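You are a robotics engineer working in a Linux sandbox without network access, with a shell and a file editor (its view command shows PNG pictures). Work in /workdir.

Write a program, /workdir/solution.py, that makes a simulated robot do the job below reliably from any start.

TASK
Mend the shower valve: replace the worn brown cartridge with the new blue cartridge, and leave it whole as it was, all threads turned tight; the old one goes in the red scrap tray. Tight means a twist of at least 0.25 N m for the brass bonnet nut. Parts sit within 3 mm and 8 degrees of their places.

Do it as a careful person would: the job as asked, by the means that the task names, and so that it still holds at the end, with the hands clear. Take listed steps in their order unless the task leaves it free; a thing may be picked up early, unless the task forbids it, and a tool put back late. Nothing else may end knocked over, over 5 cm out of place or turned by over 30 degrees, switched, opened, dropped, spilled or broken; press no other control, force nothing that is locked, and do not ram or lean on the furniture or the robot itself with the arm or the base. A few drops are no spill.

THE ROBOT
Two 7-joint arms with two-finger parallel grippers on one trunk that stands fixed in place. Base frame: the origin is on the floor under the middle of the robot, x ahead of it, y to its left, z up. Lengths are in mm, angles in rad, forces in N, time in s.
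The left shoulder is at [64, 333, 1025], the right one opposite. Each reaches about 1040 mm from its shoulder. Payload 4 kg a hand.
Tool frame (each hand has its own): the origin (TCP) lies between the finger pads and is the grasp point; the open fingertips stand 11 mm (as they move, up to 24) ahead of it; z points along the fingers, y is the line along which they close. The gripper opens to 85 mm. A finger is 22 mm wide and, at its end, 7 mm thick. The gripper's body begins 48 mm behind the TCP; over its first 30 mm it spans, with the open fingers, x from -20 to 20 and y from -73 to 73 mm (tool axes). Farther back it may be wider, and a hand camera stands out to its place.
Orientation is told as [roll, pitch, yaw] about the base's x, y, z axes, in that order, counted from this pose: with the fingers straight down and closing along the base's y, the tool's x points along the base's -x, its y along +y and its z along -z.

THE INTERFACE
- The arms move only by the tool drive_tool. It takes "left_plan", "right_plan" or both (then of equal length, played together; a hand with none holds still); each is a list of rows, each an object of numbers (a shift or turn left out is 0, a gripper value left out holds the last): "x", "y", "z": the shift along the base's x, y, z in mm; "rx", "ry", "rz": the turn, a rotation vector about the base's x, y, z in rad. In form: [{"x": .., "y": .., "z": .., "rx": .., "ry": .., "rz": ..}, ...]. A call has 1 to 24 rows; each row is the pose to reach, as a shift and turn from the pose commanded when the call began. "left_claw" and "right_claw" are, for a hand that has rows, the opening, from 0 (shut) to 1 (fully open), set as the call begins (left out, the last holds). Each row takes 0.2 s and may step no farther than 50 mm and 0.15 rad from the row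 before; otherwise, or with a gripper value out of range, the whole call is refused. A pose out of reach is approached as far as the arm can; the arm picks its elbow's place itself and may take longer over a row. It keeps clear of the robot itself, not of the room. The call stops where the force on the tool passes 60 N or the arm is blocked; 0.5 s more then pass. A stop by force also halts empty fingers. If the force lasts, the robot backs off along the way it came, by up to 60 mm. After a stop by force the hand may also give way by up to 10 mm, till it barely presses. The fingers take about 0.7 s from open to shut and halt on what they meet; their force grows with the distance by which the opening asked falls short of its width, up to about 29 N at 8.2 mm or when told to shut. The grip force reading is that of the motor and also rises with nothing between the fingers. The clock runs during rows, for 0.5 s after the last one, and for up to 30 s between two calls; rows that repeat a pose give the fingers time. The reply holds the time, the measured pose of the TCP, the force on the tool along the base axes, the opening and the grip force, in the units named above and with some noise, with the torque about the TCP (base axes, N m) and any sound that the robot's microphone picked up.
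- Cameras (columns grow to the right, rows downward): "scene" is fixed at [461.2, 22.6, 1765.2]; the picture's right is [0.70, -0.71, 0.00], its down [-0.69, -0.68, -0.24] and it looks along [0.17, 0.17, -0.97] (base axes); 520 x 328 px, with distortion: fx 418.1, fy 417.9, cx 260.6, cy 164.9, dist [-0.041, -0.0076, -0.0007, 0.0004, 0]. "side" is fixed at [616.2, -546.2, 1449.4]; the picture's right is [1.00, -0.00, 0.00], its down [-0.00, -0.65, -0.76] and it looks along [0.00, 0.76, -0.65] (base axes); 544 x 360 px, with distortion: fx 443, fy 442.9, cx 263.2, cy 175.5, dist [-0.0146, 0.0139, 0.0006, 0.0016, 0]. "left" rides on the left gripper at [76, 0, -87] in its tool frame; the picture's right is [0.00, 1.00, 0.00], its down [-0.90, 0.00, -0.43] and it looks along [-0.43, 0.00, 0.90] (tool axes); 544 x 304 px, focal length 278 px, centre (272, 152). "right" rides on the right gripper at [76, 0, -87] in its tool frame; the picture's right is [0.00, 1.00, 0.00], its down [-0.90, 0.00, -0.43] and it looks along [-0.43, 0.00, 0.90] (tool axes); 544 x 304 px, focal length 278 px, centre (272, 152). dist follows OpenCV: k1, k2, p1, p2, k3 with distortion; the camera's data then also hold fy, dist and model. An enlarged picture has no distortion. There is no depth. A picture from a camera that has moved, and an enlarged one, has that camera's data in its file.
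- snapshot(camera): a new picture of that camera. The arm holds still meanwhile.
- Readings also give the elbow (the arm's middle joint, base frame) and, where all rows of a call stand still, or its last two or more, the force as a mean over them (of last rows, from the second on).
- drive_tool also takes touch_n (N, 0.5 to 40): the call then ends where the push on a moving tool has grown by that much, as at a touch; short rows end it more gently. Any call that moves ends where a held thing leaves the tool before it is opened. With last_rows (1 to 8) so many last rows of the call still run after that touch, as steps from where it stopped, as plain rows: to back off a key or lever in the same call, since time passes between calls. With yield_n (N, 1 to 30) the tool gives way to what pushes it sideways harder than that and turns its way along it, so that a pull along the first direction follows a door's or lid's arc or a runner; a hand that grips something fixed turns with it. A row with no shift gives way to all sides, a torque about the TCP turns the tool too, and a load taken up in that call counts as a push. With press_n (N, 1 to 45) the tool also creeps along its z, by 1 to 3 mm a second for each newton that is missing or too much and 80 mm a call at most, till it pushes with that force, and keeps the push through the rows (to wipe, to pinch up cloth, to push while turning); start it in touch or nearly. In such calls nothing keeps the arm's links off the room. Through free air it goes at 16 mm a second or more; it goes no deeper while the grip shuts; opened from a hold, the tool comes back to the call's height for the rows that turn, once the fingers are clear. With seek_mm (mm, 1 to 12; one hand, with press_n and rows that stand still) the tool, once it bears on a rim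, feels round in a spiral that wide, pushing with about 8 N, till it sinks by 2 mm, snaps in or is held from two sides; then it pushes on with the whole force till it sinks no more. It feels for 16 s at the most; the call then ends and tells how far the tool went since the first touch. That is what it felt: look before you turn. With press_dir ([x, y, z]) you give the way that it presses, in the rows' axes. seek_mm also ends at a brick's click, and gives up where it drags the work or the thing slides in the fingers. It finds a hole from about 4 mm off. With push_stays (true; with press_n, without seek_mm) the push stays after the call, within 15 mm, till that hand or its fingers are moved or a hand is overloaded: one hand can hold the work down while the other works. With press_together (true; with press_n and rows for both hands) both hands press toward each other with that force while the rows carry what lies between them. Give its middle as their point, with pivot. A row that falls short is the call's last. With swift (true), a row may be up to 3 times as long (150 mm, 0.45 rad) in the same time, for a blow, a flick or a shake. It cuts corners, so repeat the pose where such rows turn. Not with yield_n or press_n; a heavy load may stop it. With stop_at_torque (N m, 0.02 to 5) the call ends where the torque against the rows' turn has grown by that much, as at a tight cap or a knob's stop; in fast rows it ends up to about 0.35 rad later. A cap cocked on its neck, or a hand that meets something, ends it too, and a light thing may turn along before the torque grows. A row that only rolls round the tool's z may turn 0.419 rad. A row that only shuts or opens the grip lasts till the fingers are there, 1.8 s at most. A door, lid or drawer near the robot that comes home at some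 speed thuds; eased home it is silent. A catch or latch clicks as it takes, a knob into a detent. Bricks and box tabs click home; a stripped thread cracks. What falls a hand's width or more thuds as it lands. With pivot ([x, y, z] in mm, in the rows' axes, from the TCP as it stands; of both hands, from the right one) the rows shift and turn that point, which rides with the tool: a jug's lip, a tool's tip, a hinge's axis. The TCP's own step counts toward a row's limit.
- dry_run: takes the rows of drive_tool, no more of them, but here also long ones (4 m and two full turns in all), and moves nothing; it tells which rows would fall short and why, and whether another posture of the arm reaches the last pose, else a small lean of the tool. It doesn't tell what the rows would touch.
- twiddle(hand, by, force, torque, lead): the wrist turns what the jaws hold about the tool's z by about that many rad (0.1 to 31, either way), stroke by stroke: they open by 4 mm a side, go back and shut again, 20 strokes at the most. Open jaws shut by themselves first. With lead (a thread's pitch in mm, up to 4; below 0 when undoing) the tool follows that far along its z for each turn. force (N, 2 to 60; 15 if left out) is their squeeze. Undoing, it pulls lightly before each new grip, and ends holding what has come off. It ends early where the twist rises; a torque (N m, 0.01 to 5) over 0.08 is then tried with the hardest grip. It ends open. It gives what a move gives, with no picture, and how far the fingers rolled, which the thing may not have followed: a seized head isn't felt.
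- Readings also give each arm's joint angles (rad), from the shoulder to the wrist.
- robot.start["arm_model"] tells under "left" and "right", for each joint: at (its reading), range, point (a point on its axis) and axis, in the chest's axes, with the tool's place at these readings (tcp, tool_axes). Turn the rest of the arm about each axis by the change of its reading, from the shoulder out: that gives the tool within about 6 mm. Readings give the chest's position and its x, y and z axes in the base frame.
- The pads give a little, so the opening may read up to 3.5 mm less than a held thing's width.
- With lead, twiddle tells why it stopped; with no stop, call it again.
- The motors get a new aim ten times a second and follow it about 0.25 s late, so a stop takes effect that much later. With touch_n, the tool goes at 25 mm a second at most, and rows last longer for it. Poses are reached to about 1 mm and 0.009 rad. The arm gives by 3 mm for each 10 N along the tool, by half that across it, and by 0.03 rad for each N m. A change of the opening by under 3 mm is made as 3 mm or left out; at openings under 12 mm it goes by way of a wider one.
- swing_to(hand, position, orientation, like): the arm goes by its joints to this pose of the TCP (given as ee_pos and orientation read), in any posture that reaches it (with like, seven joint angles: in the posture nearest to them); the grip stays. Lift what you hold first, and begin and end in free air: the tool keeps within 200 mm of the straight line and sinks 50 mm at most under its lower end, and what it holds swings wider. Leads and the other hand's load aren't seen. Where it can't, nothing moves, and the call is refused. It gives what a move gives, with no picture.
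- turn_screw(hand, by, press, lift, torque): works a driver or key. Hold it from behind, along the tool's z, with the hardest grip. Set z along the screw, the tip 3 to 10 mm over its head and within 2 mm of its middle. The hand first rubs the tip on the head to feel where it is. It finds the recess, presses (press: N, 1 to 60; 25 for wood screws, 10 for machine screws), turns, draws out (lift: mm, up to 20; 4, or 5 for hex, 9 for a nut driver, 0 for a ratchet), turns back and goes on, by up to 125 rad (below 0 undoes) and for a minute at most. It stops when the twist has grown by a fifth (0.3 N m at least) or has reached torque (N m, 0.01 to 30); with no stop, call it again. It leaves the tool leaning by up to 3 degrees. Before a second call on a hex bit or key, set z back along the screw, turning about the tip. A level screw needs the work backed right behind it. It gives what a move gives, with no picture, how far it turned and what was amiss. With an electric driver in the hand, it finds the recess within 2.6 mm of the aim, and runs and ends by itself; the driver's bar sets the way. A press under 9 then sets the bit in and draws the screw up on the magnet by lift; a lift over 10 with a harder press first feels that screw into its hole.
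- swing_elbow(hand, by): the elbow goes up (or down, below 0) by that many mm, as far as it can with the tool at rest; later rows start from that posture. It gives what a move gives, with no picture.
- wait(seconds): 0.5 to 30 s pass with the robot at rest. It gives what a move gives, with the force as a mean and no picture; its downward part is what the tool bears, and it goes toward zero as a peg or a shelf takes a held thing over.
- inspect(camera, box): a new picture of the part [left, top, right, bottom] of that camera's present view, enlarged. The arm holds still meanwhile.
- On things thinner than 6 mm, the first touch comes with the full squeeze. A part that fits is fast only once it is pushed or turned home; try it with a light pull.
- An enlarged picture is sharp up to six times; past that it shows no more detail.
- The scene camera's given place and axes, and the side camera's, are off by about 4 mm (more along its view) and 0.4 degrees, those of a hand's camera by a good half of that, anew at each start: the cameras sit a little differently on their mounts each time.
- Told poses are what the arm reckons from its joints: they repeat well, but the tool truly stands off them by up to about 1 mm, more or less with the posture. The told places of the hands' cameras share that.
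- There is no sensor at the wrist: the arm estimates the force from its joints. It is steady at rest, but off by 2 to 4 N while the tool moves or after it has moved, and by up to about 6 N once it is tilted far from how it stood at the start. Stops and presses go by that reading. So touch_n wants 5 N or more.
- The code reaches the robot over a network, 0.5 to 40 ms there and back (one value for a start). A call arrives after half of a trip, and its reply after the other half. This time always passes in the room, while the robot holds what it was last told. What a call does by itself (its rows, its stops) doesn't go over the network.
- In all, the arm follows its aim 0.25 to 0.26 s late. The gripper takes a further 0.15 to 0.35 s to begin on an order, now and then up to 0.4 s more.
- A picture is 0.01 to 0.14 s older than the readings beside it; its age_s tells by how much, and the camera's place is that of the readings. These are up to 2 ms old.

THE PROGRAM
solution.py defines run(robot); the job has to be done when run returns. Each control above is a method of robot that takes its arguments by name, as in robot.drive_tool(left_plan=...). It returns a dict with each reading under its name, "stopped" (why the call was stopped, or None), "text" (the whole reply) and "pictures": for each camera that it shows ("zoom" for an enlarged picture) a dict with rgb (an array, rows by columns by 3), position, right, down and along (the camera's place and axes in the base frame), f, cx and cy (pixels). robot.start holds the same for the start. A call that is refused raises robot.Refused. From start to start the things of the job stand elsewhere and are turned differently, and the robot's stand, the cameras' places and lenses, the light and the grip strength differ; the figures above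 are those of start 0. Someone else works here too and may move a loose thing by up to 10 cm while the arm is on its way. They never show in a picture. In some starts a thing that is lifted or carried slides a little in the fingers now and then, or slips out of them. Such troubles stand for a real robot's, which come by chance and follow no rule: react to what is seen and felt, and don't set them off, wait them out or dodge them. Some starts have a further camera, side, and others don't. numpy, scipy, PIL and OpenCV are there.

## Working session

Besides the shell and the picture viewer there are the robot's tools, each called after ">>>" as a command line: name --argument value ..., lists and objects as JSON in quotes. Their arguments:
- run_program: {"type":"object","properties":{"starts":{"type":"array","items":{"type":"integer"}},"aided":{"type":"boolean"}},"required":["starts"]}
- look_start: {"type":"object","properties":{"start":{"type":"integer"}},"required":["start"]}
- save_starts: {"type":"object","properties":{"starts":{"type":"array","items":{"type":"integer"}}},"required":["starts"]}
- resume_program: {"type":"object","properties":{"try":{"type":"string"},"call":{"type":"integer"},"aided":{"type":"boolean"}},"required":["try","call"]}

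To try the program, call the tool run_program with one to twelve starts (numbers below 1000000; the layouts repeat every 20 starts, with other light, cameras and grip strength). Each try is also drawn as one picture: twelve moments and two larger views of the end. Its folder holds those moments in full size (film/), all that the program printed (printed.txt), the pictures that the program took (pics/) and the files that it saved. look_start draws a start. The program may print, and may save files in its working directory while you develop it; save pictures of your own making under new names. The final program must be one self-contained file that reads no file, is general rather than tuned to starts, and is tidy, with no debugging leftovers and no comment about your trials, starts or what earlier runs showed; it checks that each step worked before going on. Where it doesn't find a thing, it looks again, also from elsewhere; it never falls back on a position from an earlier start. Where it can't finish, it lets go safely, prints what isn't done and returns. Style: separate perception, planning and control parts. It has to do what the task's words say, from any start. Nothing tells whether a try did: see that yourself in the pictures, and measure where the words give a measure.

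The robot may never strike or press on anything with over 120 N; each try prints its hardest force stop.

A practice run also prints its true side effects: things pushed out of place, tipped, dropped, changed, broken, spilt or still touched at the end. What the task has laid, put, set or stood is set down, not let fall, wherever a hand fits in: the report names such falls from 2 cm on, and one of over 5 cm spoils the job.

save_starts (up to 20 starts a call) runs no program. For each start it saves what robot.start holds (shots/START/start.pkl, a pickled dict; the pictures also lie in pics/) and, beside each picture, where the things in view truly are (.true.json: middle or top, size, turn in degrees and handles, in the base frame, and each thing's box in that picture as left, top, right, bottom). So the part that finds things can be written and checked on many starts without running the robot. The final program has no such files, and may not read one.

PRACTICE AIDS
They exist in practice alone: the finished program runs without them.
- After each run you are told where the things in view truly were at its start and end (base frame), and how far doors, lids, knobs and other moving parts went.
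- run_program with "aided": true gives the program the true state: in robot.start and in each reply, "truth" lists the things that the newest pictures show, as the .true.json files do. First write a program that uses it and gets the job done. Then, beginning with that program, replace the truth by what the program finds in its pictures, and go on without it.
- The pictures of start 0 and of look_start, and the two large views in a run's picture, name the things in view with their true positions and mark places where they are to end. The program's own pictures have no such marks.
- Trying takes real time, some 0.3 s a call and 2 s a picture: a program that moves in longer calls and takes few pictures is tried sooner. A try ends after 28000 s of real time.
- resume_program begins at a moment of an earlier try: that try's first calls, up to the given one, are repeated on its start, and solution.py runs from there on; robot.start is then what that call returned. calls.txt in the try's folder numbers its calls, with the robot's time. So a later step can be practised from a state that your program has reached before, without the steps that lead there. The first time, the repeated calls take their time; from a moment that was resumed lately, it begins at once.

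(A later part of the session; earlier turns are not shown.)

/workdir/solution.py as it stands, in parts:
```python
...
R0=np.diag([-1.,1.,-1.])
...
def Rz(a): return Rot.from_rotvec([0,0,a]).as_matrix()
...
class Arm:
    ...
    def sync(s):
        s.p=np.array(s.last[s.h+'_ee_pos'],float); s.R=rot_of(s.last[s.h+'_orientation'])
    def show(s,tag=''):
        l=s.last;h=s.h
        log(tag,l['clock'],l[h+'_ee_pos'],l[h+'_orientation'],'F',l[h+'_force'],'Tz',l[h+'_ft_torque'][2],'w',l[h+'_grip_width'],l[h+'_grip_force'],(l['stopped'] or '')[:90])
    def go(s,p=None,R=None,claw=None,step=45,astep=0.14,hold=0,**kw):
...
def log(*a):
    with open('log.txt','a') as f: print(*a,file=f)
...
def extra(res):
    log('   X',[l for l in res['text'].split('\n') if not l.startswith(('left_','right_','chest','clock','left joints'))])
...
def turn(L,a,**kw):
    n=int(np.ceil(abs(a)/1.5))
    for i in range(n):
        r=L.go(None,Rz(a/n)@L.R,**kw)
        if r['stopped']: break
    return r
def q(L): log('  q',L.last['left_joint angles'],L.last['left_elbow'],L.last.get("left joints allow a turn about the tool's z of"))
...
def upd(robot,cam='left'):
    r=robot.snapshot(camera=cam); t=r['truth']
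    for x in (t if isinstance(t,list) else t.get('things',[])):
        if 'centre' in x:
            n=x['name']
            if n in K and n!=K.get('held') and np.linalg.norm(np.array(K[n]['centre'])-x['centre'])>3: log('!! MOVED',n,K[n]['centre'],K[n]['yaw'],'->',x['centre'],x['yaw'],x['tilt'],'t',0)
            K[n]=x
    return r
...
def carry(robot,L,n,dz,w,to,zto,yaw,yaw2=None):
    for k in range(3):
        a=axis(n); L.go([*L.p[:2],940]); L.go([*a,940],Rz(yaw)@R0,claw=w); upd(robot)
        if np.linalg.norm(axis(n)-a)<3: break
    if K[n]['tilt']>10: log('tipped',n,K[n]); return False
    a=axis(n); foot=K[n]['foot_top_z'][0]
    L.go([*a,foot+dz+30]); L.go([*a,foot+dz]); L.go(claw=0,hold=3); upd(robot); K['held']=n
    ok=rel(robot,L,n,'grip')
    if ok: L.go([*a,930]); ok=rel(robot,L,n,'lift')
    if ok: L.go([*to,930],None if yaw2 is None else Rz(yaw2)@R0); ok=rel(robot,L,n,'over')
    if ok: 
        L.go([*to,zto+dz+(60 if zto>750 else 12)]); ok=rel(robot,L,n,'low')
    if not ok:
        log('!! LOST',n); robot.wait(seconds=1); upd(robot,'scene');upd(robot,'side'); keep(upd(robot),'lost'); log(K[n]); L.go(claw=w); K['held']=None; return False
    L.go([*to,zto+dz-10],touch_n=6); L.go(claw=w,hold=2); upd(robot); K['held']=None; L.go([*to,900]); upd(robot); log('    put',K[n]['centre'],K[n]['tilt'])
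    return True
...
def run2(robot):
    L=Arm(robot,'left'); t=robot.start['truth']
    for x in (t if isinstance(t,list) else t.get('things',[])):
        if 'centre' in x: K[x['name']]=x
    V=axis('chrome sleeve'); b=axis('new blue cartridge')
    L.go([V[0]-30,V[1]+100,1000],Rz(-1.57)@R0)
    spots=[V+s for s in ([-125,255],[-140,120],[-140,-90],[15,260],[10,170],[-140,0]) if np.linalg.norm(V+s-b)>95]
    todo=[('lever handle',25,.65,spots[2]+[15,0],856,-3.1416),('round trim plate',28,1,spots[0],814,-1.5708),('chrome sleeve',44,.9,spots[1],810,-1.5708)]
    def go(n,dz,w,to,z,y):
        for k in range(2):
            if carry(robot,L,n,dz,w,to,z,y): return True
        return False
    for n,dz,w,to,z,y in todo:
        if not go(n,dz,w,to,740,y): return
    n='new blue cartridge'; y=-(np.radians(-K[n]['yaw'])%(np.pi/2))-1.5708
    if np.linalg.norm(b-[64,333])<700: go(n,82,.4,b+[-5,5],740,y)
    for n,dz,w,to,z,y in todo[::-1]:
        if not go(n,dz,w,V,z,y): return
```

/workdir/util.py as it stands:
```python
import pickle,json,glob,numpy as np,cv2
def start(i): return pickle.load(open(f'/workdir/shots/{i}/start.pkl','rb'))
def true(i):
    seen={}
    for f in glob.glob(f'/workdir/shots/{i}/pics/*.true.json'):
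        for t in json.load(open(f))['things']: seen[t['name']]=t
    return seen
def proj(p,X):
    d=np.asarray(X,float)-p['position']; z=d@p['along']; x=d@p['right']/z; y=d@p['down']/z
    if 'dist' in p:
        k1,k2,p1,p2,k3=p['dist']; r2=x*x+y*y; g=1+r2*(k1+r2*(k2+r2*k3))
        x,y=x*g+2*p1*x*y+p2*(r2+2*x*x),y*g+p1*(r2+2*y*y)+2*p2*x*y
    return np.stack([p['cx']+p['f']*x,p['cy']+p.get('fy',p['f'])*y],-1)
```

View /workdir/tmp/s.jpg

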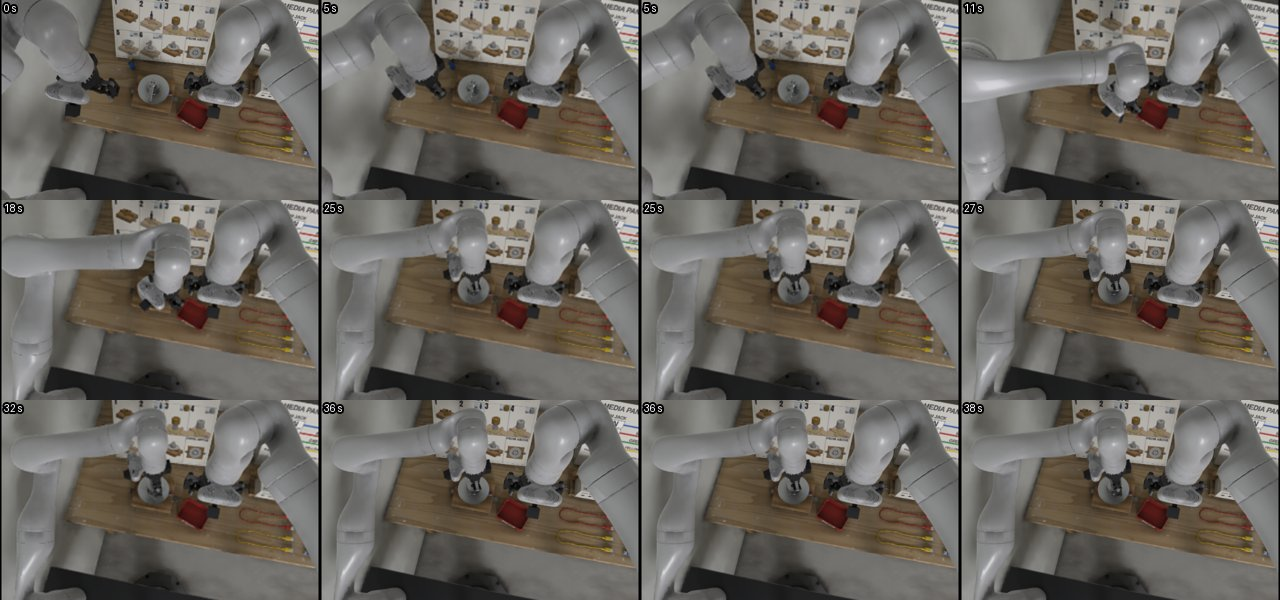

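```bash
cd /workdir; python3 - <<'EOF'
s=open('solution.py').read()
s=s.replace("""    L.go([V[0]-30,V[1]+100,1000],Rz(-1.57)@R0)
""","""    Rr=Arm(robot,'right'); Rr.go([300,-330,1150])
    L.last=Rr.last; q7=L.last['left_joint angles'][6]
    L.go([L.p[0],min(L.p[1],V[1]+130),1080]); turn(L,np.sign(q7)*np.pi); L.last=robot.swing_elbow(hand='left',by=100); L.sync(); q(L)
    L.go([V[0]-30,V[1]+50,1000],Rz(-3.1)@R0)
""").replace("-1.5708),(","-4.0),(").replace("-1.5708)]","-4.0)]").replace("[-125,255],[-140,120],[-140,-90],[15,260],[10,170]","[-115,235],[-135,115],[-130,-70],[25,240],[10,170]").replace("-1.5708\n","-3.1416\n")
s=s.replace("L.go([*to,900]); upd(robot);","L.go([*to,900]); upd(robot); q(L);")
open('solution.py','w').write(s)
EOF
grep -n "4.0\|3.14" solution.py | cut -c1-220
```

```text
114:    todo=[('lever handle',25,.65,spots[2]+[15,0],856,-3.1416),('round trim plate',28,1,spots[0],814,-4.0),('chrome sleeve',44,.9,spots[1],810,-4.0)]
121:    n='new blue cartridge'; y=-(np.radians(-K[n]['yaw'])%(np.pi/2))-3.1416
```

>>> run_program --starts '[1]' --aided true

```text
start 1: the program ran to its end; ended at 54 s after 62 calls; force stops 0; side effects: none; picture: runs/013_start1/film.png
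truly, at the start (base frame, mm): new blue cartridge middle [658.0, 234.0, 783.0], turned 172.0 degrees; chrome sleeve middle [545.0, 110.0, 833.0], turned -90.0 degrees; round trim plate middle [545.0, 110.0, 824.0], turned -90.0 degrees; lever handle middle [515.0, 110.0, 872.0], turned -90.0 degrees; shower scrap top [488.0, -77.0, 744.0], turned -110.0 degrees; red scrap tray middle [488.0, -77.0, 754.0], turned -110.0 degrees
truly, at the end (base frame, mm): new blue cartridge middle [658.0, 234.0, 783.0], turned 172.0 degrees; chrome sleeve middle [544.0, 109.0, 833.0], turned -90.0 degrees; round trim plate middle [432.0, 342.0, 750.0], turned -86.0 degrees; lever handle middle [403.0, 41.0, 755.0], turned -90.0 degrees; worn brown cartridge middle [543.0, 110.0, 837.0], turned -90.0 degrees; shower scrap top [488.0, -77.0, 744.0], turned -110.0 degrees; yellow patch cord middle [435.0, -361.0, 743.0]; valve leaflet middle [808.0, 118.0, 873.0], turned -86.0 degrees; red scrap tray middle [488.0, -77.0, 754.0], turned -110.0 degrees; yellow plug middle [411.0, -483.0, 746.0], turned -180.0 degrees
```

```bash
cd /workdir; cat runs/013_start1/log.txt | grep -v "lift\|over" | cut -c1-150
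```

```text
  q [-0.124, 0.115, -0.445, 1.639, 0.049, 1.398, -0.325] [103.8, 342.0, 1443.0] None
    grip er handle t 18.5 rel [-29.   0.   9.] dyaw 90 tilt 2 w 31.9 
    low er handle t 22.8 rel [-29.   0.   8.] dyaw 90 tilt 2 w 31.9 
  q [0.384, 0.571, -0.433, 1.639, 0.274, 0.993, -0.908] [271.2, 250.9, 1380.0] [4.712, -3.316]
    put [403.0, 41.0, 755.0] 0
    grip rim plate t 34.7 rel [ 1.  0. 18.] dyaw 139 tilt 0 w 57.1 
   X ['the left upper arm leant on something, up to 24 N', 'stops so far: 1', 'stopped in row 6 (left hand): the arm was blocked (upper arm on somethi
!! LOST round trim plate
{'name': 'round trim plate', 'centre': [431.0, 340.0, 912.0], 'size': [126.0, 126.0, 20.0], 'yaw': -90.0, 'tilt': 0, 'foot_top_z': [902.0, 922.0]}
!! MOVED round trim plate [431.0, 340.0, 912.0] -90.0 -> [431.0, 340.0, 750.0] -88.0 0 t 0
    grip rim plate t 46.7 rel [ 0. -0. 18.] dyaw 141 tilt 0 w 57.1 
    low rim plate t 51.1 rel [ 1. -0. 18.] dyaw 142 tilt 1 w 57.1 stopped in row 4 (left hand): the arm was blocked (upper arm on something outside); 
   X ['the left upper arm leant on something, up to 43 N', 'hardest press of base, trunk or arm so far: 48 N', 'stops so far: 3', 'stopped in row 4 (l
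!! LOST round trim plate
{'name': 'round trim plate', 'centre': [434.0, 344.0, 818.0], 'size': [126.0, 126.0, 20.0], 'yaw': -88.0, 'tilt': 1, 'foot_top_z': [807.0, 829.0]}
```

```bash
cd /workdir; cat > kin_test.py <<'EOF'
from util import *
from scipy.spatial.transform import Rotation as Rot
R0=np.diag([-1.,1,-1])
class K:
    def __init__(s,m,chest):
        s.at=np.array(m['at']); s.pt=np.array(m['point'])+chest; s.ax=np.array(m['axis']); s.ax/=np.linalg.norm(s.ax,axis=1)[:,None]; s.tcp=np.array(m['tcp'])+chest; s.R=np.array(m['tool_axes']).T
    def fk(s,q):
        R=np.eye(3); t=np.zeros(3); P=[];A=[]
        for p,a,d in zip(s.pt,s.ax,q-s.at):
            P.append(R@p+t);A.append(R@a); Rj=Rot.from_rotvec(a*d).as_matrix(); t=t+R@(p-Rj@p); R=R@Rj
        return R@s.tcp+t,R@s.R,np.array(P),np.array(A)
    def track(s,q,p,R,n=30):
        q=np.array(q,float); p0,Ra,_,_=s.fk(q); 
        for i in range(1,n+1):
            pi=p0+(p-p0)*i/n; Ri=Rot.from_rotvec(np.array(R)*i/n).as_matrix()@Ra
            for k in range(2):
                x,Rx,P,A=s.fk(q); J=np.vstack([np.cross(A,x-P).T/1000,A.T])
                q+=np.linalg.pinv(J)@np.r_[(pi-x)/1000,Rot.from_matrix(Ri@Rx.T).as_rotvec()]
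        return q
s=start(0); k=K(s['arm_model']['left'],np.array(s['chest position']))
np.set_printoptions(precision=3,suppress=True)
q=k.track([0.002,0.929,-0.677,1.04,0.538,1.333,2.627],np.array([645,160,900]),[0,0,np.pi]); print(q,k.fk(q)[2][3],'obs [0.297,0.831,0.031,1.061,-0.019,1.248,-0.197]')
q=k.track(s['left_joint angles'],np.array([560,200,1000]),[0,0,-np.pi/2]); print(q,'obs [0.63, 0.581, 0.668, 1.307, -0.353, 1.372, -1.545]')
q=k.track(q,np.array([645,160,940]),[0,0,-np.pi/2]); print(q,'obs [0.398, 0.805, 0.272, 0.998, -0.201, 1.361, -0.164]')
q=k.track([0.394, 0.81, 0.262, 1.019, -0.197, 1.335, -0.166],np.array([560,300,930]),[0,0,0]);q=k.track(q,np.array([560,300,780]),[0,0,0]); print(q,'obs [0.197, 0.777, 0.227, 1.662, -0.243, 0.73, 0.147]')
s=start(1); k=K(s['arm_model']['left'],np.array(s['chest position']))
q=k.track(s['left_joint angles'],np.array([395.4,234.8,1080]),[0,0,0]);q=k.track(q,np.array([395.4,234.8,1080]),[0,0,np.pi]); print(q,'obs [-0.124, 0.115, -0.445, 1.639, 0.049, 1.398, -0.325]')
EOF
python3 kin_test.py
```

```text
[ 0.295  0.829  0.028  1.063 -0.017  1.248 -0.195] [ 358.545  244.803 1308.791] obs [0.297,0.831,0.031,1.061,-0.019,1.248,-0.197]
[ 0.641  0.583  0.691  1.313 -0.367  1.373 -1.531] obs [0.63, 0.581, 0.668, 1.307, -0.353, 1.372, -1.545]
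[ 0.405  0.807  0.289  0.994 -0.211  1.368 -0.158] obs [0.398, 0.805, 0.272, 0.998, -0.201, 1.361, -0.164]
[ 0.194  0.777  0.222  1.655 -0.236  0.737  0.14 ] obs [0.197, 0.777, 0.227, 1.662, -0.243, 0.73, 0.147]
[-0.155  0.118 -0.484  1.639  0.056  1.399 -0.338] obs [-0.124, 0.115, -0.445, 1.639, 0.049, 1.398, -0.325]
```

```bash
cd /workdir; python3 - <<'EOF'
s=open('solution.py').read()
k=open('kin_test.py').read(); k=k[k.index('class K:'):k.index('s=start(0)')].replace('class K:','class Kin:')
k+='''
    def swivel(s,q):
        P=s.fk(q)[2]; a=P[5]-P[1]; a/=np.linalg.norm(a); n=np.cross(a,[0,0,1]); n/=np.linalg.norm(n); up=np.cross(n,a); e=P[3]-P[1]
        return np.arctan2(e@n,e@up)
    def lean(s,q,want):
        q=np.array(q,float); p,R,_,_=s.fk(q)
        for i in range(200):
            x,Rx,P,A=s.fk(q); J=np.vstack([np.cross(A,x-P).T/1000,A.T]); n=np.linalg.svd(J)[2][-1]
            e=want-s.swivel(q); g=(s.swivel(q+1e-3*n)-s.swivel(q))/1e-3
            q+=np.linalg.pinv(J)@np.r_[(p-x)/1000,Rot.from_matrix(R@Rx.T).as_rotvec()]+n*np.clip(e/g,-.05,.05)
            if abs(e)<2e-3: break
        return q
'''
s=s.replace("K={}\n",k+"K={}\n")
s=s.replace("L.last=robot.swing_elbow(hand='left',by=100); L.sync(); q(L)","")
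s=s.replace("""    L.go([V[0]-30,V[1]+50,1000],Rz(-3.1)@R0)
""","""    L.go([V[0]-30,V[1]+50,1020],Rz(-3.1)@R0); q(L)
    k=Kin(robot.start['arm_model']['left'],np.array(robot.start['chest position'])); like=k.lean(L.last['left_joint angles'],0.55); log(like)
    L.last=robot.swing_to(hand='left',position=L.last['left_ee_pos'],orientation=L.last['left_orientation'],like=list(map(float,like))); L.sync(); L.show('swung'); q(L); extra(L.last)
""")
open('solution.py','w').write(s)
EOF
```

```text
(no output)
```

>>> run_program --starts '[1]' --aided true

```text
start 1: the program ran to its end; ended at 124 s after 140 calls; force stops 0; side effects: none; picture: runs/014_start1/film.png
truly, at the start (base frame, mm): new blue cartridge middle [658.0, 234.0, 783.0], turned 172.0 degrees; chrome sleeve middle [545.0, 110.0, 833.0], turned -90.0 degrees; round trim plate middle [545.0, 110.0, 824.0], turned -90.0 degrees; lever handle middle [515.0, 110.0, 872.0], turned -90.0 degrees; shower scrap top [488.0, -77.0, 744.0], turned -110.0 degrees; red scrap tray middle [488.0, -77.0, 754.0], turned -110.0 degrees
truly, at the end (base frame, mm): new blue cartridge middle [654.0, 239.0, 783.0], turned 172.0 degrees; chrome sleeve middle [545.0, 110.0, 833.0], turned -90.0 degrees; round trim plate middle [545.0, 110.0, 824.0], turned -90.0 degrees; lever handle middle [515.0, 110.0, 872.0], turned -90.0 degrees; shower scrap top [488.0, -77.0, 744.0], turned -110.0 degrees; red scrap tray middle [488.0, -77.0, 754.0], turned -110.0 degrees; valve leaflet middle [808.0, 118.0, 873.0], turned -86.0 degrees; yellow patch cord middle [435.0, -361.0, 743.0]; yellow plug middle [411.0, -483.0, 746.0], turned -180.0 degrees
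```

```bash
cd /workdir; cat runs/014_start1/log.txt | grep -v "lift\|over\|grip" | cut -c1-150
```

```text
  q [0.075, 0.49, -0.457, 1.353, 0.213, 1.351, -0.576] [255.2, 321.1, 1396.8] [4.363, -2.793]
[ 9.19980857e-01  5.65799471e-01  9.73816973e-01  1.38945331e+00
 -4.63924112e-01  1.43018001e+00  1.23593782e-03]
swung 15.1 [515.1, 159.7, 1019.7] [0.003, -0.009, -3.096] F [-0.3, 1.1, 1.3] Tz 0.2 w 85.2 0.0 
  q [0.888, 0.55, 0.911, 1.386, -0.435, 1.421, -0.028] [207.0, 160.9, 1380.9] None
   X []
    low er handle t 25.6 rel [-29.  -0.   9.] dyaw 90 tilt 2 w 31.9 
  q [1.199, 0.634, 0.845, 1.676, -0.525, 1.073, -0.187] [158.9, 97.1, 1360.9] [4.712, -3.316]
    put [402.0, 40.0, 755.0] 0
    low rim plate t 42.7 rel [-0.  0. 18.] dyaw 139 tilt 0 w 57.1 
  q [0.49, 0.379, 0.707, 2.005, -0.325, 0.864, 1.251] [204.2, 260.9, 1414.0] [3.491, -5.236]
    put [431.0, 344.0, 750.0] 0
    low me sleeve t 57.2 rel [ 1. -1. 21.] dyaw 140 tilt 0 w 49.7 
  q [0.803, 0.37, 0.677, 2.009, -0.304, 0.864, 0.906] [173.1, 222.0, 1416.0] [3.84, -4.887]
    put [409.0, 225.0, 763.0] 0
    low cartridge t 70.8 rel [ 1. -2. 39.] dyaw 360 tilt 0 w 8.9 
  q [0.485, 0.878, 0.738, 1.131, -0.564, 1.321, 0.33] [352.1, 184.0, 1290.0] [3.491, -3.665]
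    put [654.0, 239.0, 783.0] 0
    low me sleeve t 85.7 rel [ 1.  0. 21.] dyaw 139 tilt 0 w 49.7 
  q [0.768, 0.702, 0.604, 1.431, -0.414, 1.138, 0.756] [261.9, 144.2, 1344.0] [3.316, -4.363]
    put [546.0, 109.0, 833.0] 0
    low rim plate t 102.2 rel [-0.  0. 18.] dyaw 139 tilt 0 w 57.1 
  q [0.761, 0.698, 0.592, 1.431, -0.408, 1.133, 0.754] [261.9, 145.9, 1344.9] [3.316, -4.363]
    put [545.0, 110.0, 824.0] 0
    low er handle t 118.5 rel [-29.   0.  10.] dyaw 90 tilt 0 w 31.9 
  q [0.85, 0.745, 0.773, 1.431, -0.538, 1.187, 0.0] [256.1, 118.0, 1331.0] [4.189, -3.491]
    put [515.0, 110.0, 872.0] 2
```

>>> run_program --starts '[3,4,5,6,7,9,11,13]' --aided true

```text
start 3: the program ran to its end; ended at 26 s after 25 calls; force stops 0; side effects: none; picture: runs/015_start3/film.png
truly, at the start (base frame, mm): new blue cartridge middle [640.0, 257.0, 783.0], turned 35.0 degrees; chrome sleeve middle [545.0, 110.0, 833.0], turned -90.0 degrees; round trim plate middle [545.0, 110.0, 824.0], turned -90.0 degrees; lever handle middle [515.0, 110.0, 872.0], turned -90.0 degrees; shower scrap top [586.0, -139.0, 744.0], turned -100.0 degrees; red scrap tray middle [586.0, -139.0, 754.0], turned -100.0 degrees; yellow patch cord middle [435.0, -361.0, 743.0]
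truly, at the end (base frame, mm): new blue cartridge middle [640.0, 257.0, 783.0], turned 35.0 degrees; chrome sleeve middle [546.0, 110.0, 833.0], turned -90.0 degrees; round trim plate middle [547.0, 110.0, 824.0], turned -90.0 degrees; lever handle middle [516.0, 108.0, 857.0], turned -87.0 degrees; brass bonnet nut middle [545.0, 110.0, 832.0], turned -90.0 degrees; worn brown cartridge middle [543.0, 110.0, 837.0], turned -90.0 degrees; shower scrap top [586.0, -139.0, 744.0], turned -100.0 degrees; valve leaflet middle [812.0, 97.0, 873.0], turned -83.0 degrees; red scrap tray middle [586.0, -139.0, 754.0], turned -100.0 degrees; yellow patch cord middle [435.0, -361.0, 743.0]; yellow plug middle [411.0, -483.0, 746.0], turned -180.0 degrees

start 4: the program ran to its end; ended at 136 s after 140 calls; force stops 0; side effects: none; picture: runs/015_start4/film.png
truly, at the start (base frame, mm): new blue cartridge middle [618.0, 253.0, 783.0], turned 171.0 degrees; chrome sleeve middle [495.0, 160.0, 833.0], turned -90.0 degrees; round trim plate middle [495.0, 160.0, 824.0], turned -90.0 degrees; lever handle middle [465.0, 160.0, 872.0], turned -90.0 degrees; shower scrap top [576.0, -43.0, 744.0], turned -80.0 degrees
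truly, at the end (base frame, mm): new blue cartridge middle [614.0, 259.0, 783.0], turned 171.0 degrees; chrome sleeve middle [496.0, 160.0, 833.0], turned -89.0 degrees; round trim plate middle [495.0, 160.0, 824.0], turned -90.0 degrees; lever handle middle [465.0, 160.0, 872.0], turned -89.0 degrees; shower scrap top [576.0, -43.0, 744.0], turned -80.0 degrees; red scrap tray middle [576.0, -43.0, 754.0], turned -80.0 degrees; valve leaflet middle [783.0, 46.0, 873.0], turned -84.0 degrees; yellow patch cord middle [385.0, -311.0, 743.0]; yellow plug middle [361.0, -433.0, 746.0], turned -180.0 degrees; yellow plug middle [409.0, -433.0, 746.0], turned 180.0 degrees; red plug middle [456.0, -433.0, 746.0], turned -180.0 degrees; red patch cord middle [480.0, -311.0, 743.0]

start 5: the program ran to its end; ended at 122 s after 140 calls; force stops 0; side effects: none; picture: runs/015_start5/film.png
truly, at the start (base frame, mm): new blue cartridge middle [664.0, 235.0, 783.0], turned 142.0 degrees; chrome sleeve middle [545.0, 160.0, 833.0], turned -90.0 degrees; round trim plate middle [545.0, 160.0, 824.0], turned -90.0 degrees; lever handle middle [515.0, 160.0, 872.0], turned -90.0 degrees; shower scrap top [593.0, -83.0, 744.0], turned -113.0 degrees; red scrap tray middle [593.0, -83.0, 754.0], turned -113.0 degrees; yellow patch cord middle [435.0, -311.0, 743.0]; red patch cord middle [530.0, -311.0, 743.0]
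truly, at the end (base frame, mm): new blue cartridge middle [659.0, 240.0, 783.0], turned 142.0 degrees; chrome sleeve middle [546.0, 159.0, 833.0], turned -91.0 degrees; round trim plate middle [545.0, 160.0, 824.0], turned -90.0 degrees; lever handle middle [515.0, 160.0, 872.0], turned -90.0 degrees; shower scrap top [593.0, -83.0, 744.0], turned -113.0 degrees; red scrap tray middle [593.0, -83.0, 754.0], turned -113.0 degrees; valve leaflet middle [860.0, 140.0, 873.0], turned -76.0 degrees; yellow patch cord middle [435.0, -311.0, 743.0]; yellow plug middle [411.0, -433.0, 746.0], turned -180.0 degrees; yellow plug middle [459.0, -433.0, 746.0], turned 180.0 degrees

start 6: the program ran to its end; ended at 126 s after 140 calls; force stops 0; side effects: none; picture: runs/015_start6/film.png
truly, at the start (base frame, mm): new blue cartridge middle [504.0, 342.0, 783.0], turned -63.0 degrees; chrome sleeve middle [445.0, 210.0, 833.0], turned -90.0 degrees; round trim plate middle [445.0, 210.0, 824.0], turned -90.0 degrees; lever handle middle [415.0, 210.0, 872.0], turned -90.0 degrees; shower scrap top [467.0, -33.0, 744.0], turned -72.0 degrees; red scrap tray middle [467.0, -33.0, 754.0], turned -72.0 degrees; yellow patch cord middle [335.0, -261.0, 743.0]; red patch cord middle [430.0, -261.0, 743.0]
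truly, at the end (base frame, mm): new blue cartridge middle [499.0, 347.0, 783.0], turned -63.0 degrees; chrome sleeve middle [445.0, 210.0, 833.0], turned -88.0 degrees; round trim plate middle [445.0, 209.0, 824.0], turned -90.0 degrees; lever handle middle [415.0, 210.0, 872.0], turned -90.0 degrees; shower scrap top [467.0, -33.0, 744.0], turned -72.0 degrees; red scrap tray middle [467.0, -33.0, 754.0], turned -72.0 degrees; valve leaflet middle [743.0, 213.0, 873.0], turned -73.0 degrees; yellow plug middle [311.0, -383.0, 746.0], turned -180.0 degrees; yellow plug middle [359.0, -383.0, 746.0], turned 180.0 degrees; yellow patch cord middle [335.0, -261.0, 743.0]; red plug middle [406.0, -383.0, 746.0], turned -180.0 degrees; red patch cord middle [430.0, -261.0, 743.0]; red plug middle [454.0, -383.0, 746.0], turned 180.0 degrees

start 7: the program ran to its end; ended at 124 s after 140 calls; force stops 0; side effects: none; picture: runs/015_start7/film.png
truly, at the start (base frame, mm): new blue cartridge middle [707.0, 416.0, 783.0], turned -127.0 degrees; chrome sleeve middle [645.0, 210.0, 833.0], turned -90.0 degrees; round trim plate middle [645.0, 210.0, 824.0], turned -90.0 degrees; lever handle middle [615.0, 210.0, 872.0], turned -90.0 degrees; shower scrap top [664.0, -19.0, 744.0], turned -121.0 degrees
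truly, at the end (base frame, mm): new blue cartridge middle [703.0, 421.0, 783.0], turned -127.0 degrees; chrome sleeve middle [645.0, 210.0, 833.0], turned -90.0 degrees; round trim plate middle [645.0, 210.0, 824.0], turned -90.0 degrees; lever handle middle [615.0, 210.0, 872.0], turned -90.0 degrees; shower scrap top [664.0, -19.0, 744.0], turned -121.0 degrees; red scrap tray middle [664.0, -19.0, 754.0], turned -121.0 degrees; valve leaflet middle [953.0, 89.0, 873.0], turned -70.0 degrees

start 9: the program ran to its end; ended at 136 s after 153 calls; force stops 0; side effects: none; picture: runs/015_start9/film.png
truly, at the start (base frame, mm): new blue cartridge middle [603.0, 329.0, 783.0], turned -40.0 degrees; chrome sleeve middle [495.0, 110.0, 833.0], turned -90.0 degrees; round trim plate middle [495.0, 110.0, 824.0], turned -90.0 degrees; lever handle middle [465.0, 110.0, 872.0], turned -90.0 degrees; shower scrap top [515.0, -136.0, 744.0], turned -70.0 degrees; red scrap tray middle [515.0, -136.0, 754.0], turned -70.0 degrees; valve leaflet middle [737.0, 78.0, 873.0], turned -93.0 degrees; red patch cord middle [480.0, -361.0, 743.0]; yellow patch cord middle [385.0, -361.0, 743.0]
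truly, at the end (base frame, mm): new blue cartridge middle [598.0, 334.0, 783.0], turned -40.0 degrees; chrome sleeve middle [496.0, 110.0, 833.0], turned -88.0 degrees; round trim plate middle [497.0, 110.0, 824.0], turned -90.0 degrees; lever handle middle [465.0, 110.0, 872.0], turned -90.0 degrees; shower scrap top [515.0, -136.0, 744.0], turned -70.0 degrees; valve leaflet middle [737.0, 78.0, 873.0], turned -93.0 degrees; red scrap tray middle [515.0, -136.0, 754.0], turned -70.0 degrees; yellow patch cord middle [385.0, -361.0, 743.0]; yellow plug middle [361.0, -483.0, 746.0], turned -180.0 degrees; yellow plug middle [409.0, -483.0, 746.0], turned 180.0 degrees; red patch cord middle [480.0, -361.0, 743.0]

start 11: the program ran to its end; ended at 127 s after 140 calls; force stops 0; side effects: none; picture: runs/015_start11/film.png
truly, at the start (base frame, mm): new blue cartridge middle [561.0, 297.0, 783.0], turned -128.0 degrees; chrome sleeve middle [545.0, 110.0, 833.0], turned -90.0 degrees; round trim plate middle [545.0, 110.0, 824.0], turned -90.0 degrees; lever handle middle [515.0, 110.0, 872.0], turned -90.0 degrees; shower scrap top [658.0, -75.0, 744.0], turned -115.0 degrees; red scrap tray middle [658.0, -75.0, 754.0], turned -115.0 degrees; yellow patch cord middle [435.0, -361.0, 743.0]; red patch cord middle [530.0, -361.0, 743.0]
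truly, at the end (base frame, mm): new blue cartridge middle [556.0, 302.0, 783.0], turned -128.0 degrees; chrome sleeve middle [545.0, 110.0, 833.0], turned -89.0 degrees; round trim plate middle [544.0, 110.0, 824.0], turned -90.0 degrees; lever handle middle [515.0, 110.0, 872.0], turned -90.0 degrees; shower scrap top [658.0, -75.0, 744.0], turned -115.0 degrees; red scrap tray middle [658.0, -75.0, 754.0], turned -115.0 degrees; valve leaflet middle [851.0, 85.0, 873.0], turned -89.0 degrees; yellow patch cord middle [435.0, -361.0, 743.0]; yellow plug middle [411.0, -483.0, 746.0], turned -180.0 degrees

start 13: the program ran to its end; ended at 36 s after 39 calls; force stops 0; side effects: none; picture: runs/015_start13/film.png
truly, at the start (base frame, mm): new blue cartridge middle [591.0, 295.0, 783.0], turned -83.0 degrees; chrome sleeve middle [545.0, 110.0, 833.0], turned -90.0 degrees; round trim plate middle [545.0, 110.0, 824.0], turned -90.0 degrees; lever handle middle [515.0, 110.0, 872.0], turned -90.0 degrees; shower scrap top [632.0, -112.0, 744.0], turned -106.0 degrees; red scrap tray middle [632.0, -112.0, 754.0], turned -106.0 degrees
truly, at the end (base frame, mm): new blue cartridge middle [591.0, 295.0, 783.0], turned -83.0 degrees; chrome sleeve middle [545.0, 111.0, 833.0], turned -89.0 degrees; round trim plate middle [546.0, 112.0, 824.0], turned -89.0 degrees; lever handle middle [134.0, -123.0, 61.0], turned 160.0 degrees; worn brown cartridge middle [543.0, 110.0, 837.0], turned -90.0 degrees; shower scrap top [632.0, -112.0, 744.0], turned -106.0 degrees; red scrap tray middle [632.0, -112.0, 754.0], turned -106.0 degrees; valve leaflet middle [839.0, 133.0, 873.0], turned -83.0 degrees; yellow patch cord middle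 [435.0, -361.0, 743.0]; yellow plug middle [411.0, -483.0, 746.0], turned -180.0 degrees
```

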